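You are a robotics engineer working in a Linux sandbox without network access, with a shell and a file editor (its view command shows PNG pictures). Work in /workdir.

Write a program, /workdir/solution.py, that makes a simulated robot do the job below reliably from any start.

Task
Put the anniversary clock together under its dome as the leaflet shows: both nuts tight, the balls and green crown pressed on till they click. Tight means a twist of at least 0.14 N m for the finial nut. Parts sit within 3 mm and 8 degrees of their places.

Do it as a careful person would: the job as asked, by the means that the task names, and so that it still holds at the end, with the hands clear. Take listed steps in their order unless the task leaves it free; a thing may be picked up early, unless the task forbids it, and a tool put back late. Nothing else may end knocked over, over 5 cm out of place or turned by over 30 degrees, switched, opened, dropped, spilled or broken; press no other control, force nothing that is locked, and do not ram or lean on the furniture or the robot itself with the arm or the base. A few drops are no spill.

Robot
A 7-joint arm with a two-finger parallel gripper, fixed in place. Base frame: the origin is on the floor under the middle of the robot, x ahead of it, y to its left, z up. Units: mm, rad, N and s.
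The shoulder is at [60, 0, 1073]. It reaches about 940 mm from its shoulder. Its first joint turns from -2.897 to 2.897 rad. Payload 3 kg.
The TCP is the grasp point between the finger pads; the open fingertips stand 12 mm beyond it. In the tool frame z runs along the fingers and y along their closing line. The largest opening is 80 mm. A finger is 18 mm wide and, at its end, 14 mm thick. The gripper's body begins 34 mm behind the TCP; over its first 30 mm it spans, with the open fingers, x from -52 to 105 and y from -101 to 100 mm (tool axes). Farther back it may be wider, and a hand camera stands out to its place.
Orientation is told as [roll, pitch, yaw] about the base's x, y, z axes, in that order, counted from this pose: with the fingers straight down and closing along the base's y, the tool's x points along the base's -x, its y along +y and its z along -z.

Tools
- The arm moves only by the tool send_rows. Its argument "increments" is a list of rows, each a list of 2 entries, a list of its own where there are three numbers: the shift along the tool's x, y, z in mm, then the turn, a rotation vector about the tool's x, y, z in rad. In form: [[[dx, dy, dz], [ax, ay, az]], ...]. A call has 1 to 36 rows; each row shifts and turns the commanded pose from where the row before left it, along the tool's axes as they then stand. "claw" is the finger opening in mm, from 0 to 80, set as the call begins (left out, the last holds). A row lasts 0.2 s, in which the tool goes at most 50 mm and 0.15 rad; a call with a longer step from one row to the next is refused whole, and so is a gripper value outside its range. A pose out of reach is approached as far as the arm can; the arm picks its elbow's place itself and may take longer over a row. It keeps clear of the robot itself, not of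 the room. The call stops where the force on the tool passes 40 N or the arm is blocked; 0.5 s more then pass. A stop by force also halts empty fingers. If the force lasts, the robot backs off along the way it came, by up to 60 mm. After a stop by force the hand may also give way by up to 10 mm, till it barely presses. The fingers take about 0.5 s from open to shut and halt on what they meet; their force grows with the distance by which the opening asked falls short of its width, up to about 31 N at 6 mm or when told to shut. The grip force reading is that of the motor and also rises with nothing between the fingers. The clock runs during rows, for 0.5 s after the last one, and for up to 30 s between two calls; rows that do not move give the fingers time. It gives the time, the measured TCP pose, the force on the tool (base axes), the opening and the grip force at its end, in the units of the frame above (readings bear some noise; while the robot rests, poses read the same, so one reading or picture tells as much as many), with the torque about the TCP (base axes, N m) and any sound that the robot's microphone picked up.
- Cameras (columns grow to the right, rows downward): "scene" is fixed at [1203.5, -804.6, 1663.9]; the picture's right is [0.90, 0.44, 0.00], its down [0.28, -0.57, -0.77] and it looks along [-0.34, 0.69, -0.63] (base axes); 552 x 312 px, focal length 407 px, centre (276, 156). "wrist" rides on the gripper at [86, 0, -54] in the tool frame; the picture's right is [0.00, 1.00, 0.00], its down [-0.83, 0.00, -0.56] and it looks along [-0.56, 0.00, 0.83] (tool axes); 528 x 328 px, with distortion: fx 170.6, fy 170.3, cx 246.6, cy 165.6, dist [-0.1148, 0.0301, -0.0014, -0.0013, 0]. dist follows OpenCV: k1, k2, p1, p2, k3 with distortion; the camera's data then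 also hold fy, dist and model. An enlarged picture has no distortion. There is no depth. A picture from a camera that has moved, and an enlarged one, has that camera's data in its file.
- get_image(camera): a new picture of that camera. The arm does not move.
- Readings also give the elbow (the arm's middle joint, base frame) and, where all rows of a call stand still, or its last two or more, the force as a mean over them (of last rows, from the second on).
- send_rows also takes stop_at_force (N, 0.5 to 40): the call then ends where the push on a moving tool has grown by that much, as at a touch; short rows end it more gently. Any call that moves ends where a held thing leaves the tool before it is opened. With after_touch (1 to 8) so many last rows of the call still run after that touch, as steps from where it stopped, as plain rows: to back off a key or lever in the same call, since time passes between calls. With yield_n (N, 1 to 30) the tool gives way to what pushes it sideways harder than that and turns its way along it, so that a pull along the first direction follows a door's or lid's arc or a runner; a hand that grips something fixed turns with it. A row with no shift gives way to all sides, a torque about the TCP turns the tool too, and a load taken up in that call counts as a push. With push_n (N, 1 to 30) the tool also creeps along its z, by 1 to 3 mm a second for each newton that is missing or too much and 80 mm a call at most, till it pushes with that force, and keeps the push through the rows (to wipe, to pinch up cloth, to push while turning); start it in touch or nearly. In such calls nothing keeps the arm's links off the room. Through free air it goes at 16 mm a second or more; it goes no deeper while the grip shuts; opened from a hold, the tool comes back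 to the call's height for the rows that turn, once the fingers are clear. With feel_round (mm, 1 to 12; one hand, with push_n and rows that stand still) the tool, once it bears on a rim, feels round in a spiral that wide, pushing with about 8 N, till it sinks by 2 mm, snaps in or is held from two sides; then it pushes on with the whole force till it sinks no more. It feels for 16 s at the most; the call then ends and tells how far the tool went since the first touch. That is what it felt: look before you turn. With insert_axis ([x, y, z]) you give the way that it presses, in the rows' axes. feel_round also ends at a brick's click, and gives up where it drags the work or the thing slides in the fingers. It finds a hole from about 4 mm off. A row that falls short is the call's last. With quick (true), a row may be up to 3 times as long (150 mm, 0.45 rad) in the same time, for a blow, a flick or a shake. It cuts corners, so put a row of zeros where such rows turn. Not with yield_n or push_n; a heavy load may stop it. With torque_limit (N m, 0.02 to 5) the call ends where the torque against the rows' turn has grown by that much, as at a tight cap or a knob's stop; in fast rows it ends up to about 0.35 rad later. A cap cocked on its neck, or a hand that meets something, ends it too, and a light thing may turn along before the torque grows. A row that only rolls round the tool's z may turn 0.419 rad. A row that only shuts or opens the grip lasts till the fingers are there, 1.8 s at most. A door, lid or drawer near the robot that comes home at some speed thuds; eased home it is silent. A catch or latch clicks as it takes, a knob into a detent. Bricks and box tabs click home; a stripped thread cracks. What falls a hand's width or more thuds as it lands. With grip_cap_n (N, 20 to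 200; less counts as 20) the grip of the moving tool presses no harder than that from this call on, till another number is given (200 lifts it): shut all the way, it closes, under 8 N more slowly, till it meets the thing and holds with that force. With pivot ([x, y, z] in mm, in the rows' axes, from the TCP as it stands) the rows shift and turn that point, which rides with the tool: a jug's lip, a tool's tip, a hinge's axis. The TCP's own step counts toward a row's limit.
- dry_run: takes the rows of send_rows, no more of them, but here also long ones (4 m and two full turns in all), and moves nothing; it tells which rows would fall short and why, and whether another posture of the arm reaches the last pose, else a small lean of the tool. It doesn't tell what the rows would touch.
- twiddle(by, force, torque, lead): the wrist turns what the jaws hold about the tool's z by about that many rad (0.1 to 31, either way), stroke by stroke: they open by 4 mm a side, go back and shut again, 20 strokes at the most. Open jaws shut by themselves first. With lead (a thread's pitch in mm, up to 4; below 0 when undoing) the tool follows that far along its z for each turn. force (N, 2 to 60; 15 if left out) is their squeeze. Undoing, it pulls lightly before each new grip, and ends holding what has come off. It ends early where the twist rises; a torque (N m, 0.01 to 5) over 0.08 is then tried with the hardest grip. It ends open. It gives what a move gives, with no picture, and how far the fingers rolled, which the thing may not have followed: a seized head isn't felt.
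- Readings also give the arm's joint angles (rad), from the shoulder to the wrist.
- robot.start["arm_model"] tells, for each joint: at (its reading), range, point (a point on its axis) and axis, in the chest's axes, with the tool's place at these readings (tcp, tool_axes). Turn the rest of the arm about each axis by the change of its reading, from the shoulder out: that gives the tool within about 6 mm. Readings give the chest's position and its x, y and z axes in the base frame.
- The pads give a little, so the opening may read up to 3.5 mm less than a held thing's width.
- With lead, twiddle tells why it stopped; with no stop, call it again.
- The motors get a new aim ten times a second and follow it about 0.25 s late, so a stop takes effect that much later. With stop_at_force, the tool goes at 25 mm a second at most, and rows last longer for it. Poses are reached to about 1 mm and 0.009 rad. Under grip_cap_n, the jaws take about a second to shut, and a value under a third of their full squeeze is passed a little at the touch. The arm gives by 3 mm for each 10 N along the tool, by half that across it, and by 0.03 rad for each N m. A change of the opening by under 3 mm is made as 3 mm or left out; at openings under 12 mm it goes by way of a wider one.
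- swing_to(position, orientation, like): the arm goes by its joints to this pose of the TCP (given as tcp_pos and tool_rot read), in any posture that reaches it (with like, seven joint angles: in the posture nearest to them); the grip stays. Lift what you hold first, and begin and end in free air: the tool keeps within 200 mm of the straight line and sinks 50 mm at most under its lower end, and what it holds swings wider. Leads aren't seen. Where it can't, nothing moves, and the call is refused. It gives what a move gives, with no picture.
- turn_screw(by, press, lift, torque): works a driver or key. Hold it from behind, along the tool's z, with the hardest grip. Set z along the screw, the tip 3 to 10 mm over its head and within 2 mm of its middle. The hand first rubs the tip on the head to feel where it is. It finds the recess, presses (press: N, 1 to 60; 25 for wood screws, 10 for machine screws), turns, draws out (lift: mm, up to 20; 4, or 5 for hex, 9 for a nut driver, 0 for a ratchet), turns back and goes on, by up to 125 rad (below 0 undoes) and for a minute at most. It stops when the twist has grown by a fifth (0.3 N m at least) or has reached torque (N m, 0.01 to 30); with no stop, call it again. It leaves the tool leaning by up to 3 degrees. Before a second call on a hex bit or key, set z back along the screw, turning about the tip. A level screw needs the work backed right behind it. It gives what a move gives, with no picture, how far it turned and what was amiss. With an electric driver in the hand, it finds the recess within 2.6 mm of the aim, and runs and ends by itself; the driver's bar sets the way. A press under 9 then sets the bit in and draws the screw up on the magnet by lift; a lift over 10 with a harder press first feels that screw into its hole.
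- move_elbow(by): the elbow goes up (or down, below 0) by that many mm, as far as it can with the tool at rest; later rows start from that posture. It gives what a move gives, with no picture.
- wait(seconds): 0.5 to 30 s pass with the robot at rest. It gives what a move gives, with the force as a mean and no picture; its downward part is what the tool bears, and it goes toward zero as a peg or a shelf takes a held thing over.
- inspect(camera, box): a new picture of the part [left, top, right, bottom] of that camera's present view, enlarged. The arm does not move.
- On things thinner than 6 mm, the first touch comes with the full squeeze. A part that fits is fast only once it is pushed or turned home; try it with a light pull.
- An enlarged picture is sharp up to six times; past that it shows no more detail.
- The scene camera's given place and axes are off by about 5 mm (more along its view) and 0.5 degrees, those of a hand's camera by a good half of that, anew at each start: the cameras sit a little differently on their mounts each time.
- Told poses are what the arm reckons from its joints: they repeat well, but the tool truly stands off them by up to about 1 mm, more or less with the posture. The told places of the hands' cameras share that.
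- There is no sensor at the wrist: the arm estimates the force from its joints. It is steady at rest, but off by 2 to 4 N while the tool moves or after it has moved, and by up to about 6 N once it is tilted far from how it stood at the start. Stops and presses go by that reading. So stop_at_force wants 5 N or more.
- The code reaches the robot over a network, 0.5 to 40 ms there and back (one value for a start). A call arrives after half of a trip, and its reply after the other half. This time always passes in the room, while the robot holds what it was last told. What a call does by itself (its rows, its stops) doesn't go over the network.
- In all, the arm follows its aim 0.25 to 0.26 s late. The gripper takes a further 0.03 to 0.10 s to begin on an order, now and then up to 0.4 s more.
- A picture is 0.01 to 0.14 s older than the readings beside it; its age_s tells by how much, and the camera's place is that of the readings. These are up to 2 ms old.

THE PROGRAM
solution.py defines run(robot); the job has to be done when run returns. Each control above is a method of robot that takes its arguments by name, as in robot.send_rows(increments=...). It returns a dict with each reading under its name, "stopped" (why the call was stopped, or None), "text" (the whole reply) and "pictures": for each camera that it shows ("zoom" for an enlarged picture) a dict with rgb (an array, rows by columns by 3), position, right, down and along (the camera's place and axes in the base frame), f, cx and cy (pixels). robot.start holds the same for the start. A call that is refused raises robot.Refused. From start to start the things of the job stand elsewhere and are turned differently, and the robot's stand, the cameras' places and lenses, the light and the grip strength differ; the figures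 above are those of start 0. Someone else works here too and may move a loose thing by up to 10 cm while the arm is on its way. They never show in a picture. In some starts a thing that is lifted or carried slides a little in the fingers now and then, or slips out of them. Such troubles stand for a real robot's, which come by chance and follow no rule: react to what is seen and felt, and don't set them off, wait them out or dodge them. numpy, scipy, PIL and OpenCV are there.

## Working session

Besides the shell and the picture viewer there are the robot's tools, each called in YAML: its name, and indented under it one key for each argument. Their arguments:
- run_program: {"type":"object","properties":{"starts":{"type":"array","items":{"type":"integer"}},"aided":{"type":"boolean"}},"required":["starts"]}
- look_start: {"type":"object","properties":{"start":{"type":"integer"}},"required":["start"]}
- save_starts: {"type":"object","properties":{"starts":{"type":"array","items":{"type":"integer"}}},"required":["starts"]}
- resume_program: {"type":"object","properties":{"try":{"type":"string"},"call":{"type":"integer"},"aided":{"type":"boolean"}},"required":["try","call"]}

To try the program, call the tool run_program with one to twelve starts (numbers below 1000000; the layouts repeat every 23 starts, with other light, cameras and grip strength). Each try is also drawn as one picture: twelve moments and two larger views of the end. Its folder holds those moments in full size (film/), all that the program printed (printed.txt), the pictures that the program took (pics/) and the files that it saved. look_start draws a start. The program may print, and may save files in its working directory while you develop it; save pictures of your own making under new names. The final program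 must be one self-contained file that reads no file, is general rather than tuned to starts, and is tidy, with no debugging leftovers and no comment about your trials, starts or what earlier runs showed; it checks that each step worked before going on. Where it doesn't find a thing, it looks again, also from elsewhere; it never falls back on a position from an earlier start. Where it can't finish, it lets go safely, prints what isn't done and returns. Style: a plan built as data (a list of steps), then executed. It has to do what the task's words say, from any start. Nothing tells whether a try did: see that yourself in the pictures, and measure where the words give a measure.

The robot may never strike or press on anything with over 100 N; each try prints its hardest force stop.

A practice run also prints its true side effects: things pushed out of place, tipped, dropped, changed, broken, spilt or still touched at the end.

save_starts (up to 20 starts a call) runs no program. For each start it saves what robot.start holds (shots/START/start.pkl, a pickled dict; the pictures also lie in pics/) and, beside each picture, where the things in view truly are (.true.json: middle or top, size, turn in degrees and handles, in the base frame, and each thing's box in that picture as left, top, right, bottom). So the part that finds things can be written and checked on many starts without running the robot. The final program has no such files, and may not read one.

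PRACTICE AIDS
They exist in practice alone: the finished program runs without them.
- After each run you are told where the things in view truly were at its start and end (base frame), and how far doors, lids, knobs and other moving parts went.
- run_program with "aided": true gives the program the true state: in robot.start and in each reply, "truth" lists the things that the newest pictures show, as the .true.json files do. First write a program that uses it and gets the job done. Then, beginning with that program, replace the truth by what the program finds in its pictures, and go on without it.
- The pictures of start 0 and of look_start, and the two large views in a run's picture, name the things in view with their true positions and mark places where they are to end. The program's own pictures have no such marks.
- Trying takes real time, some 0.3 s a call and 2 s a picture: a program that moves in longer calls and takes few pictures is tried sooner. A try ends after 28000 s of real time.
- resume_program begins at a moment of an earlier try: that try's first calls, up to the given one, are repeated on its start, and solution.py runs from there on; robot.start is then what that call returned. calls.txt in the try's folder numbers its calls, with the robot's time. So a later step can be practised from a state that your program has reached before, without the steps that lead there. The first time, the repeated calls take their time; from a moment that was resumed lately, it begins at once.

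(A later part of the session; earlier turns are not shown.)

```bash
cd /workdir && cat src/c_vision.py src/d_arm.py
```

```text
# ---------------------------------------------------------------------------
# Pictures, and fitting a shape to the edges in them
# ---------------------------------------------------------------------------

EDGE_NOISE = 0.4
PICTURE_WORTH = 300


def sample(image, pixels):
    """The image read between its pixels at an array of (column, row) places."""
    flat = np.asarray(pixels, np.float32).reshape(-1, 2)
    width = 256
    padded = np.resize(flat, ((len(flat) // width + 1) * width, 2)).reshape(-1, width, 2)
    values = cv2.remap(image, padded, None, cv2.INTER_LINEAR, borderMode=cv2.BORDER_REPLICATE)
    return values.reshape(-1, *image.shape[2:])[:len(flat)].reshape(np.shape(pixels)[:-1] + image.shape[2:])


class View:
    """One picture with its camera, and the shapes (with their poses) that stand in its way."""

    def __init__(self, picture, mount_error=None, screens=()):
        self.rgb = np.asarray(picture["rgb"])
        self.size = np.array(self.rgb.shape[1::-1])
        axes = Rotation.from_matrix(np.array([picture[key] for key in ("right", "down", "along")]).T)
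        self.told = frame(picture["position"], axes.as_matrix())
        self.pose = self.told if mount_error is None else self.told @ mount_error
        self.focal = np.array([picture["f"], picture.get("fy", picture["f"])], float)
        self.centre = np.array([picture["cx"], picture["cy"]], float) - 0.5
        self.bend = picture.get("dist")
        self.screens = list(screens)
        logs = np.log(self.rgb.astype(np.float32) + 12)
        red, green, blue = cv2.split(logs)
        self.tones = cv2.merge([(red + green + blue) / 3, red - blue, 1.5 * (green - (red + blue) / 2)])
        self.fields = {}
        self.softened = functools.cache(lambda blur: cv2.GaussianBlur(self.tones, (0, 0), blur))

    @property
    def eye(self):
        return self.pose[:3, 3]

    def project(self, points):
        local = carry(inverse(self.pose), points)
        flat = local[..., :2] / np.maximum(local[..., 2:], 1.0)
        if self.bend is not None:
            flat = distorted(flat, self.bend)
        return flat * self.focal + self.centre

    def rays(self, pixels):
        wanted = (np.asarray(pixels, float) - self.centre) / self.focal
        flat = wanted
        for _ in range(12 if self.bend is not None else 0):
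            flat = flat + wanted - distorted(flat, self.bend)
        return np.concatenate([flat, np.ones_like(flat[..., :1])], -1) @ self.pose[:3, :3].T

    def on_plane(self, pixels, height):
        """Where the rays through these pixels meet a level plane."""
        ways = self.rays(pixels)
        return self.eye + ways * (height - self.eye[2]) / np.minimum(ways[..., 2:], -1e-3)

    def shows(self, pixels, border=3):
        return ((pixels >= border) & (pixels < self.size - 1 - border)).all(-1)

    def scale(self, point):
        """Pixels per mm at a point."""
        return float(self.focal[0] / max((point - self.eye) @ self.pose[:3, 2], 1.0))

    def edge_field(self, spread):
        """Each pixel's edge direction as a doubled angle, of length 1 on clear edges, spread out by some pixels."""
        spread = round(max(spread, 0.5) * 2) / 2
        if spread not in self.fields:
            soft = self.softened(1.0)
            gx, gy = (cv2.Sobel(soft, cv2.CV_32F, *order, scale=0.125) for order in ((1, 0), (0, 1)))
            power = (gx * gx + gy * gy).sum(2)
            floor = 6 * float(np.median(power)) + 1e-5
            doubled = cv2.merge([(gx * gx - gy * gy).sum(2), 2 * (gx * gy).sum(2)]) / (power + floor)[..., None]
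            self.fields[spread] = cv2.GaussianBlur(doubled, (0, 0), spread)
        return self.fields[spread]

    def outline(self, shape, pose):
        """The points and directions of the shape's lines that this picture should show."""
        points, ways = shape.lines(pose, self.eye)
        keep = self.shows(self.project(points))
        points, ways = points[keep], ways[keep]
        hidden = shape.hides(pose, points, self.eye)
        for screen, place in self.screens:
            hidden |= screen.hides(place, points, self.eye, 0.5)
        return points[~hidden], ways[~hidden]

    def across(self, points, ways):
        """The points' pixels, and the directions across their lines in the picture."""
        pixels = self.project(points)
        along = unit(self.project(points + 0.1 * ways) - pixels)
        return pixels, np.stack([-along[..., 1], along[..., 0]], -1)

    def edge_offsets(self, pixels, normals, reach):
        """How far along each normal the likeliest edge lies, and how much it is to be trusted."""
        stride = max(0.5, reach / 5)
        offsets = np.arange(-int(2.5 * reach / stride) - 3, int(2.5 * reach / stride) + 4) * stride
        soft = self.softened(round(max(0.7, 0.8 * stride), 1))
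        lines = pixels[:, None] + normals[:, None] * offsets[None, :, None]
        beside = normals[:, None, ::-1] * (1, -1) * max(1.5, stride)
        profile = sum(sample(soft, lines + side * beside) for side in (-1, 0, 1)) / 3
        slope = np.linalg.norm(profile[:, 2:] - profile[:, :-2], axis=2)
        offsets = offsets[1:-1]
        inner = slope[:, 1:-1]
        peaks = (inner >= slope[:, :-2]) & (inner > slope[:, 2:])
        best = np.argmax(peaks * np.sqrt(inner) * np.exp(-0.5 * (offsets[1:-1] / reach) ** 2), axis=1) + 1
        before, peak, after = (slope[np.arange(len(best)), best + k] for k in (-1, 0, 1))
        fine = np.clip(0.5 * (before - after) / np.minimum(before - 2 * peak + after, -1e-6), -1, 1)
        return offsets[best] + fine * stride, peak ** 2 / (peak ** 2 + (0.03 * stride) ** 2 + 0.01 ** 2)


def distorted(flat, bend):
    k1, k2, p1, p2 = bend[:4]
    x, y = flat[..., 0], flat[..., 1]
    square = np.minimum(x * x + y * y, 6.0)
    radial = 1 + k1 * square + k2 * square ** 2
    return np.stack([x * radial + 2 * p1 * x * y + p2 * (square + 2 * x * x),
                     y * radial + p1 * (square + 2 * y * y) + 2 * p2 * x * y], -1)


def edge_support(shape, pose, views, shifts=np.zeros((1, 3)), spread=0.0):
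    """For each shift of the pose, how well the shape's lines lie on edges in the pictures (0 to 1)."""
    total, count = np.zeros(len(shifts)), 0
    for view in views:
        points, ways = view.outline(shape, pose)
        if len(points):
            pixels, normals = view.across(points, ways)
            middle = carry(pose, shape.middle)
            moved = pixels + (view.project(middle + shifts) - view.project(middle))[:, None]
            doubled = np.c_[normals[:, 0] ** 2 - normals[:, 1] ** 2, 2 * normals[:, 0] * normals[:, 1]]
            total += (sample(view.edge_field(spread * view.scale(middle)), moved) * doubled).sum((1, 2))
            count += len(points)
    return total / max(count, 1)


def best_match(shape, poses, views, shifts, spread):
    """The pose and shift, out of all pairs, whose lines lie best on edges. Later poses and far shifts count less."""
    leaning = 1 - 0.05 * (shifts ** 2).sum(1) / max((shifts ** 2).sum(1).max(), 1e-9)
    support = np.array([edge_support(shape, pose, views, shifts, spread) * leaning * (1 - 0.003 * rank)
                        for rank, pose in enumerate(poses)])
    row, column = np.unravel_index(np.argmax(support), support.shape)
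    return shifted(poses[row], shifts[column])


def swung(pose, axis, about, step, count):
    """The pose, and copies of it turned by more and more steps to either side."""
    return [turned(pose, axis * step * k, about) for k in sorted(range(-count, count + 1), key=abs)]


def edge_equations(view, shape, pose, outline, reach, about, worth):
    """Linear equations (rows, misses in mm, weights) for the small shift and turn that put lines on edges.
    Errors along a picture's edges go together, so it counts for no more than worth points."""
    points, ways = carry(pose, outline[0]), outline[1] @ pose[:3, :3].T
    pixels, normals = view.across(points, ways)
    scale = view.scale(carry(pose, shape.middle))
    offsets, trust = view.edge_offsets(pixels, normals, max(reach * scale, 1.0))
    slopes = np.stack([((view.project(points + 0.1 * axis) - pixels) * normals).sum(1) for axis in np.eye(3)], 1)
    slopes /= 0.1 * scale
    misses = offsets / scale
    weights = trust / (1 + (misses / max(0.6 * reach, 0.6 / scale)) ** 2) ** 2 * view.shows(pixels)
    return np.c_[slopes, np.cross(points - about, slopes)], misses, weights * min(1.0, worth / max(len(points), 1))


def damped_step(rows, misses, weights, gone):
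    """Solve edge equations for unknowns that are expected to stay within 1 of where they began."""
    weighted = rows.T * weights / EDGE_NOISE ** 2
    return np.linalg.solve(weighted @ rows + np.eye(len(gone)), weighted @ misses - gone)


def own_outline(view, shape, pose):
    points, ways = view.outline(shape, pose)
    return carry(inverse(pose), points), ways @ pose[:3, :3]


def refine(shape, pose, views, freedom, axes=np.eye(3), about=None, reaches=(1.2, 0.8, 0.5, 0.3),
           slips=None, slacks=None, worth=PICTURE_WORTH):
    """Fit the pose to the edges, and tell how well each picture then agrees. freedom: how far it may go along and
    about the given axes. Each picture may see it shifted by a slip of its own, of about that picture's slack."""
    count = len(views)
    slacks = np.repeat([0.01] * count if slacks is None else slacks, 3)
    basis = block_diag(np.kron(np.eye(2), axes) * freedom, np.diag(slacks))
    pivot = shape.middle if about is None else carry(inverse(pose), about)
    slips = np.zeros((count, 3)) if slips is None else np.array(slips)
    gone = np.r_[np.zeros(6), slips.ravel() / slacks]
    for reach in reaches:
        outlines = {index: own_outline(view, shape, shifted(pose, slips[index])) for index, view in enumerate(views)}
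        outlines = {index: outline for index, outline in outlines.items() if len(outline[0]) > 5}
        for _ in range(3 if outlines else 0):
            about, equations = carry(pose, pivot), []
            for index, outline in outlines.items():
                rows, misses, weights = edge_equations(views[index], shape, shifted(pose, slips[index]), outline,
                                                       reach, about, worth)
                equations.append((np.c_[rows, np.kron(np.eye(count)[index], rows[:, :3])] @ basis, misses, weights))
            step = damped_step(*joined(equations), gone)
            gone, step = gone + step, basis @ step
            pose, slips = shifted(turned(pose, step[3:6], about), step[:3]), slips + step[6:].reshape(-1, 3)
    return pose, [edge_support(shape, shifted(pose, slip), [view])[0] for view, slip in zip(views, slips)]


def own_slip(shape, pose, view, reach=2.0):
    """The small shift across its line of sight at which one picture shows the shape best."""
    shifts = flat_grid(reach, 0.25, *view.pose[:3, :2].T)
    return (best_match(shape, [pose], [view], shifts, 0.2) - pose)[:3, 3]


# ---------------------------------------------------------------------------
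# The arm: its joints, and moving it along paths of tool poses
# ---------------------------------------------------------------------------

class Trouble(Exception):
    """A step did not go as it should."""


class NoWay(Trouble):
    """The arm can't get where it was to go."""


class Joints:
    """The arm's model: where the tool is for some joint angles, and the other way round."""

    MARGIN = 0.07
    STRETCHED = 0.6

    def __init__(self, start):
        model = start["arm_model"]
        chest = frame(start["chest position"], np.array(start["chest axes"]).T)
        self.zero = np.array(model["at"])
        self.points = carry(chest, model["point"])
        self.axes = unit(np.array(model["axis"]) @ chest[:3, :3].T)
        self.tool = chest @ frame(model["tcp"], Rotation.from_matrix(np.array(model["tool_axes"]).T).as_matrix())
        self.low, self.high = (np.array(model["range"]) + (self.MARGIN, -self.MARGIN)).T
        self.low[3] = self.STRETCHED
        self.shoulder = self.points[1]

    def forward(self, angles):
        """Tool poses, and each joint's point and axis, for rows of joint angles."""
        angles = np.atleast_2d(angles)
        pose = np.tile(np.eye(4), (len(angles), 1, 1))
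        points, axes = [], []
        for point, axis, angle in zip(self.points, self.axes, (angles - self.zero).T):
            points.append(pose[:, :3, :3] @ point + pose[:, :3, 3])
            axes.append(pose[:, :3, :3] @ axis)
            cross = np.cross(np.eye(3), axis)
            link = np.tile(np.eye(4), (len(angles), 1, 1))
            link[:, :3, :3] += np.sin(angle)[:, None, None] * cross + (1 - np.cos(angle))[:, None, None] * (cross @ cross)
            link[:, :3, 3] = point - link[:, :3, :3] @ point
            pose = pose @ link
        return pose @ self.tool, np.stack(points, 1), np.stack(axes, 1)

    def first_guess(self, poses):
        """Elbow-up angles that point the arm at each pose and turn the hand its way."""
        wrist = poses[:, :3, 3] - 200 * poses[:, :3, 2] - self.shoulder
        angles = np.tile([0.0, 0.3, 0.0, 1.9, 0.0, 0.94, 0.0], (len(poses), 1))
        angles[:, 0] = np.arctan2(wrist[:, 1], wrist[:, 0])
        left = Rotation.from_matrix(self.forward(angles)[0][:, :3, :3].transpose(0, 2, 1) @ poses[:, :3, :3]).as_quat()
        middle = (self.low[6] + self.high[6]) / 2
        angles[:, 6] = (2 * np.arctan2(left[:, 2], left[:, 3]) - middle + np.pi) % (2 * np.pi) - np.pi + middle
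        return angles

    def solve(self, poses, near=None):
        """Joint angles for each pose, and whether they reach it. Without near, the elbow is kept up."""
        poses = np.reshape(poses, (-1, 4, 4))
        angles = self.first_guess(poses) if near is None else np.array(np.broadcast_to(near, (len(poses), 7)), float)
        ease = np.array([1, 1, 0.1 if near is None else 0.5, 1, 1, 1, 1])
        for _ in range(40):
            angles = np.clip(angles, self.low, self.high)
            reached, points, axes = self.forward(angles)
            miss = np.c_[(poses[:, :3, 3] - reached[:, :3, 3]) / 300,
                         Rotation.from_matrix(poses[:, :3, :3] @ reached[:, :3, :3].transpose(0, 2, 1)).as_rotvec()]
            if np.abs(miss).max() < 2e-4:
                break
            slopes = np.concatenate([np.cross(axes, reached[:, None, :3, 3] - points) / 300, axes], 2) * ease[:, None]
            step = (slopes @ np.linalg.solve(slopes.transpose(0, 2, 1) @ slopes + 4e-4 * np.eye(6), miss[..., None]))
            step = step[..., 0] * ease
            angles = angles + step / np.maximum(np.abs(step).max(1, keepdims=True) / 0.35, 1)
        return np.clip(angles, self.low, self.high), (np.abs(miss).max(1) < 2e-3) & (np.abs(angles[:, 2]) < 0.9)

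    def links(self, angles):
        """Points along the forearm and wrist, each standing for a ball of LINK_RADIUS."""
        points = self.forward(angles)[1]
        elbow, wrist, flange = points[:, 3], points[:, 5], points[:, 6]
        back = flange + unit(flange - self.forward(angles)[0][:, :3, 3]) * 107
        return np.stack([elbow + (wrist - elbow) * share for share in np.linspace(0, 1, 8)] + [back], 1)


LINK_RADIUS = 70.0
LEVERS = np.array([800, 800, 600, 550, 250, 250, 120])


def joint_line(start, end, stride=12.0):
    """Postures from one to another, without the first, between which the hand goes about a stride."""
    return np.linspace(start, end, int(np.linalg.norm((end - start) * LEVERS) / stride) + 2)[1:]


def between(start, end, stride=20.0):
    """Poses along the straight way from one pose to another, without the first."""
    shift, turn = end[:3, 3] - start[:3, 3], turn_between(start, end)
    count = max(1, int(np.ceil(max(np.linalg.norm(shift) / stride, np.linalg.norm(turn) / (0.003 * stride)))))
    return [shifted(turned(start, turn * k / count), shift * k / count) for k in range(1, count + 1)]


class Arm:
    """Sends the robot's calls and keeps its newest readings."""

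    def __init__(self, robot):
        self.robot = robot
        self.joints = Joints(robot.start)
        self.clicks = 0
        self.take(robot.start)
        self.aim = self.pose

    def take(self, reply):
        self.reply = reply
        self.pose = frame(reply["tcp_pos"], Rotation.from_euler("xyz", reply["tool_rot"]).as_matrix() @ HAND_DOWN)
        self.angles = np.array(reply["joint angles"])
        self.opening = reply["grip_width"]
        self.force = np.array(reply.get("mean force", reply["force"]), float)
        self.clicks += "snap" in str(reply.get("heard"))
        return reply

    def call(self, tool, **arguments):
        """Use a control that leaves the arm's aim wherever the tool ends."""
        reply = self.take(getattr(self.robot, tool)(**arguments))
        self.aim = self.pose
        return reply

    def follow(self, poses, stride=45.0, rest=0, **options):
        """Move through the poses. Tells whether it came to the last one without a stop."""
        steps = []
        for pose in poses:
            steps += between(steps[-1] if steps else self.aim, pose, stride)
        steps += [steps[-1] if steps else self.aim] * rest
        while steps:
            batch, steps = steps[:36], steps[36:]
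            moves = [inverse(before) @ after for before, after in zip([self.aim] + batch, batch)]
            rows = [[move[:3, 3].tolist(), Rotation.from_matrix(move[:3, :3]).as_rotvec().tolist()] for move in moves]
            self.take(self.robot.send_rows(increments=rows, **options))
            self.aim = batch[-1]
            if self.reply["stopped"] or "out of reach" in self.reply["text"]:
                self.aim = self.pose
                return False
        return True

    def swing(self, pose, angles):
        """Go to the pose by the joints, ending in the given posture. Tells whether it came there."""
        orientation = Rotation.from_matrix(pose[:3, :3] @ HAND_DOWN).as_euler("xyz")
        try:
            self.call("swing_to", position=pose[:3, 3].tolist(), orientation=orientation.tolist(), like=angles.tolist())
        except self.robot.Refused:
            return self.follow([*self.joints.forward(joint_line(self.angles, angles, 25))[0][:-1], pose])
        if self.reply["stopped"]:
            return False
        self.aim = pose
        return True

    def trimmed(self, goal, here, point=np.zeros(3)):
        """The goal, shifted so as to make up for what a point of the tool now misses its place in another pose by."""
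        miss = carry(here, point) - carry(self.pose, point)
        return shifted(goal, np.clip(miss, -2, 2))

    def grip(self, opening, **options):
        self.follow([], rest=2, claw=float(np.clip(opening, 0, 80)), **options)
```

```bash
cd /workdir && cat src/e_camera.py src/f_room.py
```

```text
# ---------------------------------------------------------------------------
# The hand's camera
# ---------------------------------------------------------------------------

class Camera:
    """Takes pictures from the hand, and learns how the camera truly sits on its mount."""

    SMALLEST_BOX = 88

    def __init__(self, robot, arm):
        self.robot, self.arm = robot, arm
        self.lens = View(robot.start["pictures"]["wrist"])
        self.mounts = [inverse(arm.pose) @ self.lens.told]
        self.error = np.eye(4)
        self.finger_sightings = []

    @property
    def mount(self):
        """The camera's told pose in the tool's frame, as a mean over all readings."""
        mounts = np.array(self.mounts)
        return frame(mounts[:, :3, 3].mean(0), Rotation.from_matrix(mounts[:, :3, :3]).mean().as_matrix())

    def tool_in(self, view):
        return view.told @ inverse(self.mount)

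    def take(self, box=None):
        """The whole picture, or a box of it enlarged."""
        if box is None:
            picture = self.robot.get_image(camera="wrist")["pictures"]["wrist"]
        else:
            picture = self.robot.inspect(camera="wrist", box=[int(edge) for edge in box])["pictures"]["zoom"]
        view = View(picture, self.error)
        if box is None:
            self.mounts.append(inverse(self.arm.pose) @ view.told)
        tool = self.tool_in(view)
        view.screens = [(PALM, tool)] + [(finger, tool @ frame(Y * side * self.arm.opening / 2))
                                         for side, finger in FINGERS.items()]
        return view

    def pixels_from(self, tool, points):
        self.lens.pose = tool @ self.mount @ self.error
        return self.lens.project(points)

    def aimed_at(self, points, border=8):
        """An enlarged picture of the part of the view that holds these points."""
        pixels = np.clip(self.pixels_from(self.arm.pose, points), 0, self.lens.size)
        low, high = pixels.min(0) - border, pixels.max(0) + border
        form = self.lens.size / self.lens.size[0]
        size = np.minimum(form * max(((high - low) / form).max(), self.SMALLEST_BOX), self.lens.size)
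        corner = np.clip((low + high - size) / 2, 0, self.lens.size - size)
        return self.take([*corner, *(corner + size)])

    def sight_fingers(self):
        """Picture the empty fingers as they now stand."""
        for side, finger in FINGER_LINES.items():
            place = frame(Y * side * self.arm.opening / 2)
            view = self.aimed_at(carry(self.arm.pose @ place, finger.hulls[0]), 20)
            view.screens = []
            self.finger_sightings.append((view, finger, self.tool_in(view) @ place))

    def find_fingers(self):
        """A first value for the mount's error: the shift that lays the fingers' lines on their edges."""
        shifts = grid(*[np.arange(-7, 7.1, 0.5)] * 2, np.arange(-9, 9.1, 0.75))
        support = sum(edge_support(finger, pose, [view], -shifts @ view.pose[:3, :3].T, 0.3)
                      for view, finger, pose in self.finger_sightings)
        self.error = self.error @ frame(shifts[np.argmax(support)])

    def calibrate(self, base_pose=np.eye(4), base_views=()):
        """Fit the mount's error, and with it the base's pose, to the edges of the fingers and the base."""
        freedom = np.array([2, 2, 2, 0.004, 0.004, 0.004, 5, 5, 5, 0.05])
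        gone = np.r_[np.zeros(3), turn_between(np.eye(4), self.error), np.zeros(4)] / freedom
        for reach in np.repeat((1.0, 0.5, 0.25), 3):
            equations = []
            for view, shape, pose in self.finger_sightings + [(view, BASE_SHAPE, base_pose) for view in base_views]:
                view.pose, loose = view.told @ self.error, shape is BASE_SHAPE
                rows, misses, weights = edge_equations(view, shape, pose, own_outline(view, shape, pose),
                                                       reach * (2 if loose else 1), view.eye, 100)
                spin = rows[:, 5] + np.cross(view.eye - pose[:3, 3], rows[:, :3])[:, 2]
                rows = np.c_[-rows @ np.kron(np.eye(2), view.pose[:3, :3]), loose * np.c_[rows[:, :3], spin]]
                equations.append((rows * freedom, misses, weights))
            step = damped_step(*joined(equations), gone)
            gone, step = gone + step, step * freedom
            self.error = self.error @ frame(step[:3], step[3:6])
            base_pose = shifted(turned(base_pose, Z * step[9]), step[6:9])
        return base_pose


# ---------------------------------------------------------------------------
# Kinds of things, the ways to hold them, and what is known to stand where
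# ---------------------------------------------------------------------------

ROUND = 24
UPRIGHT, LYING = np.eye(4), frame(turn=Y * np.pi / 2)


@dataclass(eq=False)
class Hold:
    """A way to hold a part: the tool's pose in the part's frame, and the part's width there."""
    pose: np.ndarray
    width: float
    cost: float = 0.0


def holds(point, width, leans, depths, spins=range(0, 360, 360 // ROUND), cost=0.0, asides=(0,)):
    """Holds across a part's axis. The hand spins about the axis and leans (degrees) about its closing line; the
    gripped point lies one of the depths beyond the TCP (the first is the best) and maybe aside from the pads' middle."""
    return [Hold(frame(point, Z * np.radians(spin)) @ frame(turn=Y * np.radians(lean)) @ frame(turn=HAND_DOWN)
                 @ frame((aside, 0, -depth)), width, cost + 0.05 * abs(depth - depths[0]))
            for spin in spins for lean in leans for depth in depths for aside in asides]


@dataclass(eq=False)
class Kind:
    """turns: in how many equal steps about its axis it fits alike. rests: the turns in which it can lie.
    sections: the heights at which its colour is looked for. berth: the room to leave round it.
    holds: those to build it in with. pinch_at: where else it can be held to move it on the table."""
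    name: str
    shape: Shape
    colour: str = "brass"
    count: int = 1
    turns: int = ROUND
    rests: tuple = (UPRIGHT,)
    either_way_up: bool = False
    sections: tuple = ()
    berth: float = 0.0
    holds: list = field(default_factory=list)
    pinch_at: tuple = ()


BASE = Kind("base", BASE_SHAPE, turns=2, sections=(8,))
PENDULUM = Kind("pendulum", PENDULUM_SHAPE, turns=4, pinch_at=(Z * 48,),
                holds=holds(Z * 48, 14.7, (0, -15, 15, -30, 30, 45), (3.5,)))
BALL = Kind("ball", BALL_SHAPE, "pale", 4, sections=(12,), pinch_at=(Z * 8.3,),
            holds=holds(Z * 8.3, 19, (-10, 10, -17, 17, -25, 25, 35), (5, 7.5))
            + holds(Z * 8.3, 19, (-12, 12, 20), (7,), cost=0.7, asides=(-3.5, 3.5)))
FOOT = Kind("foot", FOOT_SHAPE, count=2, rests=(UPRIGHT, LYING), either_way_up=True, pinch_at=(Z * 7,),
            holds=holds(Z * 6, 21, (0, -15, 15), (7.5, 9.5)) + holds(Z * 7.5, 21, (-30, 30), (9,))
            + holds(Z * 6, 21, (-90, 90, -60, 60), (3.5, 7), cost=0.5))
PILLAR = Kind("pillar", PILLAR_SHAPE, "green", 2, rests=(UPRIGHT, LYING), either_way_up=True,
              pinch_at=(Z * 9, Z * 31, Z * 53), holds=holds(Z * 53, 15.7, (0, -90, 90), (3.5, 6))
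              + holds(Z * 53, 15.7, (-15, 15, -30, 30, 45, 60, -60), (3.5, 7.5), cost=0.2))
PLATFORM = Kind("platform", PLATFORM_SHAPE, turns=2, sections=(3,), pinch_at=((-13, 0, 11), (13, 0, 11)),
                holds=holds(Z * 2, 34, (0, -15, 15), (11, 12.5), (0, 180))
                + holds(Z * 11, 31, (0, -15, 15, -30, 30), (7, 9.5), (90, 270), cost=0.5)
                + holds(Z * 2, 34, (0,), (11, 12.5), (0, 180), cost=0.8, asides=(-28, 28)))
NUT = Kind("nut", NUT_SHAPE, count=2, rests=(UPRIGHT, LYING), pinch_at=(Z * 6.4, Z * 20),
           holds=holds(Z * 6.4, 19, (0, -90, 90), (3.5, 7))
           + holds(Z * 6.4, 19, (-75, 75, -60, 60, 45, -45), (5, 7.5), cost=1.0))
MOVEMENT = Kind("movement", MOVEMENT_SHAPE, "any", turns=1, sections=(6, 30, 55), pinch_at=(Z * 81.7,),
                holds=holds(Z * 54, 32.8, (0, -15, 15, -30, 30), (3.5,), (0, 180))
                + holds(Z * 41, 60, (-28, 28), (6,), (90, 270), cost=0.8))
CROWN = Kind("crown", CROWN_SHAPE, "green", rests=(UPRIGHT, frame(turn=Y * np.radians(97))), pinch_at=(Z * 7, Z * 19),
             holds=holds(Z * 9, 17, (0, -90, 90), (3.5, 5.5, 7))
             + holds(Z * 9, 17, (-75, 75, -60, 60, 45, -45), (5.5, 8), cost=1.0))
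DOME = Kind("dome", DOME_SHAPE, "any", sections=(2,), berth=4,
            holds=holds(Z * 230, 23, (0, -15, 15, -30, 30, 45, -45, 60, -60), (3.5,)))
BOARD = Kind("board", BOARD_SHAPE, "wood", turns=2)
REST = Kind("rest", REST_SHAPE, "any", turns=2, sections=(4,))
LEAFLET = Kind("leaflet", LEAFLET_SHAPE, "pale", turns=1, sections=(4,), berth=3)
COLUMN = Kind("robot's own column", Shape([Lathe([(100, -333), (100, 70)])], step=10.0), berth=10)
PARTS = (BASE, PENDULUM, BALL, FOOT, PILLAR, PLATFORM, NUT, MOVEMENT, CROWN, DOME)


@dataclass(eq=False)
class Thing:
    """doubt: by how far its pose may be off. built: it is on the clock. fast: nothing more is to be done to it.
    members: the things that it stands for, where it is a group."""
    kind: Kind
    pose: np.ndarray
    doubt: float = 0.0
    built: bool = False
    fast: bool = False
    members: tuple = ()

    @property
    def middle(self):
        return carry(self.pose, self.kind.shape.middle)

    @property
    def corners(self):
        return carry(self.pose, np.concatenate(self.kind.shape.hulls))

    @property
    def looks(self):
        return LOOSE_BALL_SHAPE if self.kind is BALL and not self.built else self.kind.shape

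    @property
    def tilt(self):
        return angle_between(self.pose[:3, 2], Z)


def distance_from(thing, points):
    """How far the points lie outside the thing's outline as seen from above."""
    outline = cv2.convexHull(np.float32(thing.corners[:, :2]))
    return -np.array([cv2.pointPolygonTest(outline, (float(x), float(y)), True) for x, y, _ in points])


def pinches(thing):
    """Holds from any side on a thing as it lies; those that close square on its surface are the best."""
    skin, found = carry(thing.pose, thing.kind.shape.skin), []
    for rank, point in enumerate(carry(thing.pose, np.reshape(thing.kind.pinch_at, (-1, 3)))):
        for yaw, pitch, depth in grid(np.radians(range(0, 360, 15)), np.radians([0, -15, 15, -30, 30, 40]), (5, 8)):
            tool = hand_at(point, yaw, pitch) @ frame(-Z * depth)
            x, y, z = carry(inverse(tool), skin).T
            across = y[(np.abs(x) < 9) & (z < 12) & (z > -5)]
            askew = abs(np.sin(2 * angle_between(tool[:3, 1], thing.pose[:3, 2])))
            found.append(Hold(inverse(thing.pose) @ tool @ frame(Y * (across.min() + across.max()) / 2), np.ptp(across),
                              1 + askew + abs(tool[:3, 1] @ thing.pose[:3, 2]) + 0.3 * rank + 0.05 * depth))
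    return found


class Room:
    """The things on the table, and the one in the hand with the hold on it."""

    def __init__(self):
        self.table = 740.0
        self.things, self.lost = [], []
        self.bare_points = np.zeros((0, 3))
        self.held, self.grasp = None, None

    def all(self, kind):
        return [thing for thing in self.things if thing.kind is kind]

    def loose(self, kind):
        return [thing for thing in self.all(kind) if not thing.built]

    def built(self):
        return [thing for thing in self.things if thing.built]

    def missing(self, kinds):
        return [kind for kind in kinds if len(self.all(kind)) < kind.count]

    def standing(self, *without):
        return [thing for thing in self.things if thing is not self.held and thing not in without]

    def group(self, kind):
        """As one thing: the pendulum with its balls, or the base with all that is fixed to it."""
        root = self.all(kind)[0]
        members = [thing for thing in self.built()
                   if (thing.kind in (PENDULUM, BALL)) == (kind is PENDULUM) and thing.kind is not DOME]
        pieces = [(thing.kind.shape, inverse(root.pose) @ thing.pose) for thing in members]
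        shape = Shape([solid for shape, pose in pieces for solid in placed(shape.solids, pose)],
                      [mark for shape, pose in pieces for mark in placed(shape.marks, pose)], kind.shape.step)
        return Thing(replace(kind, shape=shape), root.pose, built=True, members=tuple(members))

    def put(self, thing, pose):
        """Note a new pose. A group takes its members along, and the base all that is built on it."""
        change = pose @ inverse(thing.pose)
        riders = self.built() if any(member.kind is BASE for member in thing.members) else thing.members
        for rider in riders:
            rider.pose = change @ rider.pose
        thing.pose = pose

    def lose(self, thing):
        """Note that a thing is not where it was thought to be."""
        self.lost.append(thing)
        if thing in self.things:
            self.things.remove(thing)
        if thing is self.held:
            self.held = None


class Obstacles:
    """Things and the table, as something to keep clear of."""

    FAR = 25.0

    def __init__(self, things, table, berth=lambda thing: thing.kind.berth + thing.doubt):
        self.table = table
        self.things = [(thing.middle, thing.kind.shape.radius, carry(thing.pose, thing.kind.shape.skin), berth(thing))
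                       for thing in things]

    def clearance(self, shape, pose):
        """The least gap between the shape at this pose and the things."""
        middle, least = carry(pose, shape.middle), self.FAR
        for centre, radius, skin, berth in self.things:
            if np.linalg.norm(centre - middle) < shape.radius + radius + berth + self.FAR:
                least = min(least, shape.outside(pose, skin, least + berth).min() - berth)
        return least

    def headroom(self, shape, poses):
        """The gap between the shape and the table at each pose, less an allowance for errors in its turn."""
        corners = np.concatenate(shape.hulls)
        heights = poses[..., 2, :3] @ corners.T + poses[..., 2, 3:] - 0.025 * np.linalg.norm(corners, axis=1)
        return heights.min(-1) - self.table

    def link_clearance(self, links):
        """The least gap between the forearm, given as points, and the table or the things."""
        least = links[..., 2].min() - self.table
        for centre, radius, skin, berth in self.things:
            near = links[np.linalg.norm(links - centre, axis=-1) < radius + LINK_RADIUS + berth + self.FAR]
            if len(near):
                least = min(least, cdist(near, skin[::4]).min() - berth)
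        return least - LINK_RADIUS
```

```bash
cd /workdir && cat src/g_planner.py src/h_chart.py
```

```text
# ---------------------------------------------------------------------------
# Planning: holds, viewpoints and routes
# ---------------------------------------------------------------------------

HOVER, LIFT, WAY_GAP, CRUISE = 70.0, 50.0, 18.0, 100.0


@dataclass(eq=False)
class Seat:
    """Where a part is to be let go, from how high it has to come straight down, and how far it then slides by itself."""
    pose: np.ndarray
    travel: float = 0.0
    cost: float = 0.0
    slide: float = 0.0


@dataclass(eq=False)
class Access:
    """How the hand gets at a part: its pose and opening, and the arm's posture."""
    pose: np.ndarray
    angles: np.ndarray
    opening: float
    cost: float


@dataclass(eq=False)
class Move:
    hold: Hold
    seat: Seat
    take: Access
    put: Access
    cost: float


class Planner:
    def __init__(self, arm, camera, room):
        self.arm, self.joints, self.camera, self.room = arm, arm.joints, camera, room

    def obstacles(self, *without):
        column = Thing(COLUMN, frame(self.joints.shoulder))
        return Obstacles(self.room.standing(*without) + [column], self.room.table)

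    def postures(self, poses):
        """For each tool pose the joint angles, and a cost that is infinite where it can't be reached."""
        flat = np.reshape(poses, (-1, 4, 4))
        _, first, back = np.unique(np.round(flat.reshape(-1, 16), 2) + 0.0, axis=0, return_index=True, return_inverse=True)
        flat = flat[first]
        angles, costs = np.zeros((len(flat), 7)), np.full(len(flat), np.inf)
        above = (Obstacles([], self.room.table).headroom(hand_shape(30), flat) > -0.5) & (flat[:, 2, 2] < 0.2)
        if above.any():
            angles[above], reached = self.joints.solve(flat[above])
            slack = np.minimum(angles - self.joints.low, self.joints.high - angles)[above]
            cost = (0.4 * np.arccos(np.clip(-flat[above, 2, 2], -1, 1)) + 12 * (np.maximum(0.35 - slack, 0) ** 2).sum(1)
                    + np.abs(angles[above]) @ (0, 0, 0.5, 0, 0.15, 0, 0) + np.maximum(0.3 - angles[above, 5], 0))
            costs[above] = np.where(reached, cost, np.inf)
        return angles[back.ravel()].reshape(*np.shape(poses)[:-2], 7), costs[back.ravel()].reshape(np.shape(poses)[:-2])

    def access(self, pose, angles, width, others, part, rise):
        """Check the ways along the fingers and straight up from a hold on a part; None where they are blocked."""
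        along = [backed(pose, by) for by in (0, 15, 35, HOVER)]
        above = [raised(pose, by) for by in np.linspace(0, rise, 2 + int(rise / 30))[1:]]
        part = Obstacles([part], self.room.table, lambda _: -6)
        best = None
        for spare in (7.0, 3.5) if width else (0.0,):
            opening, least = min(round(width + 2 * spare), 80), 10.0
            for obstacles, path in ((others, along + above), (part, along)):
                for step in path:
                    floor = 0.8 if obstacles is others else 7
                    room = obstacles.clearance(hand_shape(opening), step) if least > 0 else 0
                    least = min(least, room) if room > floor else 0
            cost = 0.25 * max(4 - least, 0) ** 2 + 0.03 * (10 - least) + 0.2 * (spare == 3.5)
            if least > 0 and (best is None or cost < best.cost):
                best = Access(pose, angles, opening, cost)
            if least >= 4:
                break
        if best is not None:
            ends, reached = self.joints.solve([along[-1], above[-1]], angles)
            if (reached.all() and np.abs(ends - angles).max() < 1.0
                    and others.link_clearance(self.joints.links(np.r_[ends, [angles]])) > 0):
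                return best
        return None

    def reach(self, thing, choices, rise=10.0):
        """The best of some holds on a thing that stays where it is, with its access; None where there is none."""
        poses = thing.pose @ np.reshape([hold.pose for hold in choices], (-1, 4, 4))
        angles, costs = self.postures(poses)
        costs = costs + [hold.cost for hold in choices] + 0.02 * np.abs(angles - self.arm.angles).sum(1)
        others, best, least = self.obstacles(thing), None, np.inf
        for index in np.argsort(costs):
            if costs[index] >= least:
                break
            access = self.access(poses[index], angles[index], choices[index].width, others, thing, rise)
            if access and costs[index] + access.cost < least:
                best, least = (choices[index], access), costs[index] + access.cost
        return best

    def move(self, thing, seats, choices):
        """The best way to bring a thing to one of the seats in one of the holds; None where there is none."""
        in_hand, kind = thing is self.room.held, thing.kind
        others = self.obstacles(thing)
        grips = np.array([hold.pose for hold in choices])
        take_angles, take_costs = (np.array([self.arm.angles]), np.zeros(1)) if in_hand else self.postures(thing.pose @ grips)
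        usable = np.flatnonzero(np.isfinite(take_costs))
        goals = [replace(seat, pose=seat.pose @ frame(turn=Z * 2 * np.pi * k / kind.turns))
                 for seat in seats for k in range(kind.turns if seat.pose[2, 2] > 0.9 else 1)]
        if not len(usable) or not goals:
            return None
        puts = np.array([goal.pose for goal in goals])[:, None] @ grips[usable]
        put_angles, costs = self.postures(puts)
        costs = (costs + (take_costs + [hold.cost for hold in choices])[usable] + [[goal.cost] for goal in goals]
                 + 0.04 * np.abs(put_angles - take_angles[usable]).sum(-1))
        known = {}

        def checked(pose, angles, width, place, rise):
            key = (np.round(pose, 1) + 0.0).tobytes()
            if key not in known:
                known[key] = self.access(pose, angles, width, others, Thing(kind, place), rise)
            return known[key]

        best = None
        for row, column in zip(*np.unravel_index(np.argsort(costs, axis=None), costs.shape)):
            if costs[row, column] >= (best.cost if best else np.inf):
                break
            goal, index = goals[row], usable[column]
            hold = choices[index]
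            take = (Access(self.arm.pose, self.arm.angles, hold.width, 0.0) if in_hand
                    else checked(thing.pose @ hold.pose, take_angles[index], hold.width, thing.pose, LIFT))
            put = take and checked(puts[row, column], put_angles[row, column], hold.width, goal.pose, goal.travel + LIFT)
            if put and (best is None or costs[row, column] + take.cost + put.cost < best.cost):
                best = Move(hold, goal, take, put, costs[row, column] + take.cost + put.cost)
        return best

    def free_spots(self, thing, count=3):
        """Points of the bare table, well apart, with room round them and in easy reach."""
        points = self.room.bare_points
        room = np.min([distance_from(other, points) for other in self.room.standing(thing)], axis=0) - thing.kind.shape.radius
        merit = np.minimum(room, 110) - 0.3 * np.abs(np.linalg.norm((points - self.joints.shoulder)[:, :2], axis=1) - 520)
        merit[room < 15] = -np.inf
        chosen = []
        while len(chosen) < count and np.isfinite(merit).any():
            chosen.append(points[np.argmax(merit)])
            merit[np.linalg.norm(points - chosen[-1], axis=1) < 80] = -np.inf
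        return [np.array([*point[:2], self.room.table]) for point in chosen]

    def table_seats(self, thing, rest):
        """Seats at any heading on free spots of the table, for the thing in one of its resting turns.
        A lying thing keeps the side down that is down now, or else the one away from the hand."""
        down = -thing.pose[2, :3] if thing is not self.room.held else self.room.grasp.pose[:3, 2]
        turn = rest if rest is UPRIGHT else rest @ frame(turn=-Z * heading(down))
        yaws = [0] if rest is UPRIGHT and thing.kind.turns == ROUND else np.radians(range(0, 360, 30))
        return [Seat(shifted(resting(thing.kind.shape, frame(turn=Z * yaw) @ turn), spot), 0.0, 0.1 * rank)
                for rank, spot in enumerate(self.free_spots(thing)) for yaw in yaws]

    def bodies(self):
        """The shapes that move with the tool, with their poses in its frame."""
        hand = [(hand_shape(round(self.arm.opening)), np.eye(4))]
        return hand + ([(self.room.held.kind.shape, inverse(self.room.grasp.pose))] if self.room.held else [])

    def room_at(self, obstacles, poses, allowances=0.0, enough=-np.inf):
        """The least gap, plus each pose's allowance, round the hand and what it holds. It stops under enough."""
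        poses = np.reshape(poses, (-1, 4, 4))
        allowances = np.broadcast_to(allowances, len(poses))
        least = min((obstacles.headroom(shape, poses @ place) + allowances).min() for shape, place in self.bodies())
        for (pose, allowance), (shape, place) in itertools.product(zip(poses, allowances), self.bodies()):
            if least >= enough:
                least = min(least, obstacles.clearance(shape, pose @ place) + allowance)
        return least

    def viewpoints(self, thing, distance, pitches=(0.0, -0.3, 0.3), row=-0.1):
        """Tool poses, with their postures, that show the thing, each from another direction than those before.
        row tells how far down the picture it is to appear, in focal lengths."""
        target, mount = thing.middle, self.camera.mount
        outward = heading(target - self.joints.shoulder)
        poses = np.array([hand_at((0, 0, 0), outward + yaw, pitch)
                          for yaw in np.radians(range(0, 360, 30)) for pitch in pitches for _ in range(3)])
        ranges = distance + np.resize([0, 50, 120], len(poses))
        sights = poses[:, :3, :3] @ mount[:3, :3] @ unit([0, row, 1])
        poses[:, :3, 3] = target - sights * ranges[:, None] - poses[:, :3, :3] @ mount[:3, 3]
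        angles, costs = self.postures(poses)
        costs = (0.3 * costs + (ranges - distance) / 100 + 0.05 * np.abs(angles - self.arm.angles).sum(1)
                 + np.tile(np.repeat(0.15 * np.arange(len(pitches)), 3), 12))
        dots = thing.corners[::max(1, len(thing.corners) // 20)]
        obstacles, checked = self.obstacles(), set()
        while np.isfinite(costs).any():
            index = int(np.argmin(costs))
            if index in checked:
                yield poses[index], angles[index]
                costs = costs + 6 * np.maximum(sights @ sights[index] - 0.45, 0) ** 2
                costs[index] = np.inf
            elif (self.room_at(obstacles, poses[index], 0, WAY_GAP) < WAY_GAP
                  or obstacles.link_clearance(self.joints.links(angles[index])) < 0):
                costs[index] = np.inf
            else:
                eye = (poses[index] @ mount)[:3, 3]
                costs[index] += 3 * np.any([other.kind.shape.hides(other.pose, dots, eye) for other
                                            in self.room.standing(thing, *thing.members)] or [[0]], axis=0).mean()
                costs[index] += 0.02 * (WAY_GAP - min(self.room_at(self.round_dome(), poses[index]), WAY_GAP))
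                checked.add(index)

    def round_dome(self):
        """The loose dome with a wide berth, since it is tall and may have been moved."""
        return Obstacles([dome for dome in self.room.loose(DOME) if dome is not self.room.held], 0.0, lambda _: 70)

    def room_along(self, obstacles, poses, enough):
        """The least gap along a way, which may be as tight near its ends as it is at them."""
        allowances = np.zeros(len(poses))
        for end in (poses[0], poses[-1]):
            away = np.linalg.norm((poses - end)[:, :3] * (80, 80, 80, 1), axis=(1, 2))
            allowances = np.maximum(allowances, WAY_GAP - self.room_at(obstacles, end) - 0.15 * away)
        return self.room_at(obstacles, poses, allowances, enough)

    def route(self, goal, angles):
        """The postures at the corners of the lowest clear way from here to the goal: up, across and down."""
        ends, obstacles, shoulder = (self.arm.pose, goal), self.obstacles(), self.joints.shoulder
        lowest = min(end[2, 3] for end in ends)
        if gap(goal[:3, 3], self.arm.pose[:3, 3]) > 100:
            lowest = max(lowest, *(end[2, 3] + CRUISE - obstacles.headroom(shape, end @ place)
                                   for end in ends for shape, place in self.bodies()))
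        best, widest = None, WAY_GAP / 2
        for rise, inward in itertools.product((0, 40, 90, 150, 220, 300, 380), (0, 0.6)):
            vias = [shifted(end, Z * max(lowest + rise - end[2, 3], 0) - level(heading(end[:3, 3] - shoulder))
                            * inward * (gap(end[:3, 3], shoulder) - 550)) for end in ends]
            postures, reached = self.joints.solve(vias, [self.arm.angles, angles])
            corners = [self.arm.angles, *postures, angles]
            way = np.concatenate([[self.arm.angles]] + [joint_line(*pair) for pair in zip(corners, corners[1:])])
            if not reached.all() or obstacles.link_clearance(self.joints.links(way[::3])) < -10:
                continue
            poses = self.joints.forward(way)[0]
            least = self.room_along(obstacles, poses, min(widest, WAY_GAP - 3))
            if least > WAY_GAP - 3 and self.room_along(self.round_dome(), poses[::3], 0) > 0:
                return corners
            if min(least, WAY_GAP - 3) > widest:
                best, widest = corners, least
        return best

    def travel(self, goal, near=None):
        """Bring the tool to a pose in free air, in a posture near the given one."""
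        corners = self.route(goal, self.joints.solve(goal, near)[0][0])
        if corners is None:
            raise NoWay("there is no clear way for the arm")
        stops = [stop for start, end in zip(corners, corners[1:]) if np.linalg.norm((end - start) * LEVERS) > 8
                 for stop in joint_line(start, end, 650)][:-1] + corners[-1:]
        for pose, posture in zip([*self.joints.forward(stops)[0][:-1], goal], stops):
            if not self.arm.swing(pose, posture):
                raise Trouble(f"the arm was stopped on its way ({self.arm.reply['stopped']})")


# ---------------------------------------------------------------------------
# Finding things on the table by their colours
# ---------------------------------------------------------------------------

# Each colour's tones (light, warm, green) beside the table's, and their spread.
COLOURS = {"table": ((-0.1, 0.0, 0.0), (0.3, 0.06, 0.04)),
           "pale": ((0.3, 0.27, 0.03), (0.5, 0.12, 0.04)),
           "wood": ((0.3, 0.69, 0.12), (0.25, 0.13, 0.04)),
           "brass": ((-0.3, 1.05, 0.3), (0.4, 0.3, 0.12)),
           "green": ((-0.5, 0.15, 0.37), (0.4, 0.24, 0.12))}


def table_tones(views):
    tones = np.concatenate([view.tones[::8, ::8].reshape(-1, 3) for view in views])
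    return np.median(tones[tones[:, 1] < np.percentile(tones[:, 1], 15) + 0.1], axis=0)


def colour_shares(view, reference):
    """For each colour, how likely each pixel is to show it. Shiny parts may mirror other colours."""
    tones = view.softened(1.0) - reference.astype(np.float32)
    likely = {name: (1 + (((tones - np.float32(mean)) / np.float32(spread)) ** 2).sum(2) / 4) ** -3.5 / np.prod(spread)
              for name, (mean, spread) in COLOURS.items()}
    total = sum(likely.values())
    shares = {name: np.float32(value / total) for name, value in likely.items()}
    ground = shares["table"] + shares["wood"]
    for name in ("brass", "green"):
        shares[name] = 0.6 * shares[name] + 0.4 * (1 - ground)
    return dict(shares, any=1 - shares["table"], ground=ground)


class Chart:
    """Level maps, at any height, of the colours that some enlarged pictures show round a point of the table."""

    CELL = 3.0

    def __init__(self, views, reference, table):
        self.views, self.shares = views, [colour_shares(view, reference) for view in views]
        self.clear = [np.ones(view.rgb.shape[:2], np.float32) for view in views]
        self.covered, seen = set(), []
        for view, shares, clear in zip(views, self.shares, self.clear):
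            for shape, pose in view.screens:
                self.blank(view, clear, shape, pose)
            seen.append(view.on_plane(8 * np.argwhere((shares["table"] * clear)[::8, ::8].T > 0.7), table))
        low, high = np.percentile(np.concatenate(seen), (0.2, 99.8), axis=0).clip(-1200, 1200)
        self.origin = np.array([low[0] - 30, low[1] - 30, table])
        self.size = tuple(int((span + 60) / self.CELL) for span in (high - low)[:2])

    @staticmethod
    def blank(view, clear, shape, pose):
        for hull in shape.hulls:
            corners = cv2.convexHull(np.int32(np.clip(view.project(carry(pose, hull)), -2e4, 2e4)))
            cv2.fillConvexPoly(clear, corners, 0.0)
            cv2.polylines(clear, [corners], True, 0.0, 5)

    def cover(self, things):
        """Leave known things out of the maps, but for those that others may show on or through."""
        for thing in things:
            if thing not in self.covered and thing.kind not in (BOARD, REST, DOME):
                self.covered.add(thing)
                for view, clear in zip(self.views, self.clear):
                    view.screens.append((thing.kind.shape, thing.pose))
                    self.blank(view, clear, thing.kind.shape, thing.pose)

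    def layer(self, colour, height):
        """For each cell at this height, the share of the pictures in which it has the colour."""
        total = np.zeros((*self.size[::-1], 2), np.float32)
        for view, shares, clear in zip(self.views, self.shares, self.clear):
            corners = view.on_plane(grid([0, view.size[0]], [0, view.size[1]]), self.origin[2] + height)
            corners = np.clip((corners - self.origin)[:, :2] / self.CELL, 0, self.size).astype(int)
            (left, top), (right, bottom) = corners.min(0), corners.max(0)
            if right > left and bottom > top:
                lens = np.array([[view.focal[0], 0, view.centre[0]], [0, view.focal[1], view.centre[1]], [0, 0, 1]])
                first = self.origin + (left * self.CELL, top * self.CELL, height)
                mapping = lens @ view.pose[:3, :3].T @ np.c_[X * self.CELL, Y * self.CELL, first - view.eye]
                total[top:bottom, left:right] += cv2.warpPerspective(
                    cv2.merge([shares[colour] * clear, clear]), mapping, (int(right - left), int(bottom - top)),
                    flags=cv2.INTER_LINEAR | cv2.WARP_INVERSE_MAP)
        return total[..., 0] / np.maximum(total[..., 1], 0.5)

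    def bare_points(self):
        """Points of the table that are bare for some way round."""
        bare = cv2.erode(np.uint8(self.layer("table", 0) > 0.45), np.ones((25, 25)), borderValue=0)
        return self.origin + np.argwhere(bare[::10, ::10].T) @ np.array([X, Y]) * 10 * self.CELL

    def stencil(self, kind, pose, height):
        """Weights for the cells in the shape's section at this height, and for those in a band round it."""
        cells = int(kind.shape.radius / self.CELL) + 5
        steps = np.arange(-cells, cells + 1) * self.CELL
        points = grid(steps, steps, [height])
        if kind is DOME:
            outside = np.abs(np.hypot(*points.T[:2]) - DOME_SHAPE.high[0] + 1) - 2
        elif kind is LEAFLET:
            along, behind, _ = carry(inverse(pose), points).T
            outside = np.where(behind < 15, np.maximum(np.abs(along) - LEAFLET_SHAPE.high[0], -behind), np.inf)
        else:
            outside = kind.shape.outside(pose, points)
        return [np.float32(zone / max(zone.sum(), 1)).reshape(len(steps), -1).T
                for zone in (outside < 0, (outside > 3) & (outside < 10))]

    def sites(self, kind, boards):
        """The likeliest places for things of this kind, each as how well its colour fits and the poses worth a try."""
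        colours = kind.colour, "ground" if kind.holds and kind.colour != "any" else "table"
        cells = grid(*[np.arange(size) * self.CELL for size in self.size], [BOARD_TOP / 2]) + self.origin
        on_board = np.zeros(self.size[::-1], bool)
        for board in boards:
            on_board |= (BOARD_SHAPE.outside(board.pose, cells, 0) < 0).reshape(self.size).T

        @functools.cache
        def layer(colour, height):
            low = self.layer(colour, height)
            return np.where(on_board, self.layer(colour, height + BOARD_TOP), low) if boards else low

        choices, maps = [], []
        for rest in kind.rests:
            for poses in yaw_groups(kind, rest):
                pose = poses[len(poses) // 2]
                top = Thing(kind, pose).corners[:, 2].max()
                heights = kind.sections or ([8] if top < 25 else [3, round(0.5 * top), round(0.9 * top)])
                maps.append(sum(cv2.filter2D(layer(colour, height), -1, weights, borderType=cv2.BORDER_CONSTANT)
                                for height in heights
                                for colour, weights in zip(colours, self.stencil(kind, pose, height))) / len(heights) - 1)
                choices.append(poses)
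        maps = np.array(maps)
        best, found = maps.max(0), []
        while len(found) < kind.count + 4 and best.max() > 0.55 * (found[kind.count - 1][0] if len(found) >= kind.count else 0.1):
            row, column = np.unravel_index(np.argmax(best), best.shape)
            place = self.origin + np.array([column, row, 0]) * self.CELL
            fits = maps[:, max(row - 1, 0):row + 2, max(column - 1, 0):column + 2].max((1, 2))
            found.append((best[row, column], [shifted(pose, place) for poses, fit in zip(choices, fits)
                                              if fit > 0.8 * fits.max() for pose in poses]))
            cv2.circle(best, (int(column), int(row)), int(max(0.8 * kind.shape.radius, 15) / self.CELL), -1.0, -1)
        return found

    def views_of(self, thing):
        """The pictures that show most of a thing, and how many whole pictures of it they come to."""
        points = carry(thing.pose, thing.kind.shape.skin[::7])
        shares = np.array([(view.shows(view.project(points)) * sample(clear, view.project(points))).mean()
                           for view, clear in zip(self.views, self.clear)])
        order = np.argsort(-shares * [view.scale(thing.middle) ** 0.3 for view in self.views])
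        order = order[(np.cumsum(shares[order]) < 3.2) & (shares[order] > 0.3 * shares.max())]
        return [self.views[index] for index in order], shares[order].sum()


def yaw_groups(kind, rest):
    """A resting thing's poses at all its different headings, in groups that look much alike from afar."""
    turns = kind.turns if rest is UPRIGHT else 1
    if turns == ROUND:
        return [[resting(kind.shape, rest)]]
    reach = np.linalg.norm(Thing(kind, resting(kind.shape, rest)).corners[:, :2], axis=1).max()
    groups = int(np.clip(reach / 2, 12, 60) / turns + 0.5)
    steps = groups * int(np.ceil(2 * np.pi * max(reach, 15) / (5 * turns * groups)))
    return np.reshape([resting(kind.shape, frame(turn=Z * 2 * np.pi * k / (turns * steps)) @ rest)
                       for k in range(steps)], (groups, -1, 4, 4))


def props_under(part, things):
    """The board or the rest, where the part may lie on it."""
    return [prop for prop in things if prop.kind in (BOARD, REST) and part.kind.pinch_at
            and distance_from(prop, [part.middle])[0] < part.kind.shape.radius + 3]


def identify(kind, poses, views, props):
    """The pose, near one of the given ones or on a prop above it, that suits the edges best, and how well."""
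    shape = kind.shape
    loose = 1.0 * (bool(props) and kind is PLATFORM)
    lifts = np.arange(0, 20, 3.0) if loose else [0] + [BOARD_TOP for prop in props if prop.kind is BOARD]
    shifts = np.concatenate([flat_grid(6 + 0.15 * min(shape.radius, 50), 1.5) + Z * lift for lift in lifts])
    support = np.array([edge_support(shape, pose, views, shifts, 1.0) for pose in poses])
    tries = []
    for row in np.argsort(-support.max(1))[:3]:
        pose = shifted(poses[row], shifts[np.argmax(support[row])])
        spin = 0.1 * (kind.turns < ROUND or pose[2, 2] < 0.9)
        tries.append(refine(shape, pose, views, [3, 3, 4 * loose, 0.2 * loose, 0.2 * loose, spin],
                            reaches=(4.0, 2.0, 1.0, 0.6)[1 - int(loose or kind is LEAFLET):], worth=25)[0])
    return max(((edge_support(shape, pose, views)[0], pose) for pose in tries), key=lambda pair: pair[0])


def candidates(chart, kind, room):
    """Things of this kind that the chart may show, each with a score from its colour and its edges."""
    found = []
    for fit, poses in chart.sites(kind, room.all(BOARD)):
        guess = Thing(kind, poses[0])
        views, sightings = chart.views_of(guess)
        support, pose = identify(kind, poses, views, props_under(guess, room.standing()))
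        found.append((support * min(sightings, 2) / 2 + fit, Thing(kind, pose, doubt=4.0)))
    return found


def overlap(first, second):
    """Whether two things would stand in one another."""
    small, large = sorted((first, second), key=lambda thing: thing.kind.shape.radius)
    if gap(small.middle, large.middle) < 12 and not {small.kind, large.kind} & {BOARD, REST}:
        return True
    return (large.kind.shape.outside(large.pose, carry(small.pose, small.kind.shape.skin)) < -1).mean() > 0.15


SEARCH_ROUNDS = ((LEAFLET, BASE, BOARD, DOME), (REST, MOVEMENT), (PLATFORM, PENDULUM, PILLAR), (CROWN, NUT, FOOT, BALL))


def search(chart, room, wanted, least):
    """Add to the room what it lacks of the wanted kinds and scores well enough in the chart, large things first."""
    for kinds in SEARCH_ROUNDS:
        chart.cover(room.standing())
        found = [entry for kind in room.missing(kinds) if kind in wanted for entry in candidates(chart, kind, room)]
        for score, thing in sorted(found, key=lambda entry: -entry[0]):
            if score > least and room.missing([thing.kind]) and not any(overlap(thing, other) for other in room.standing()):
                room.things.append(thing)
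```

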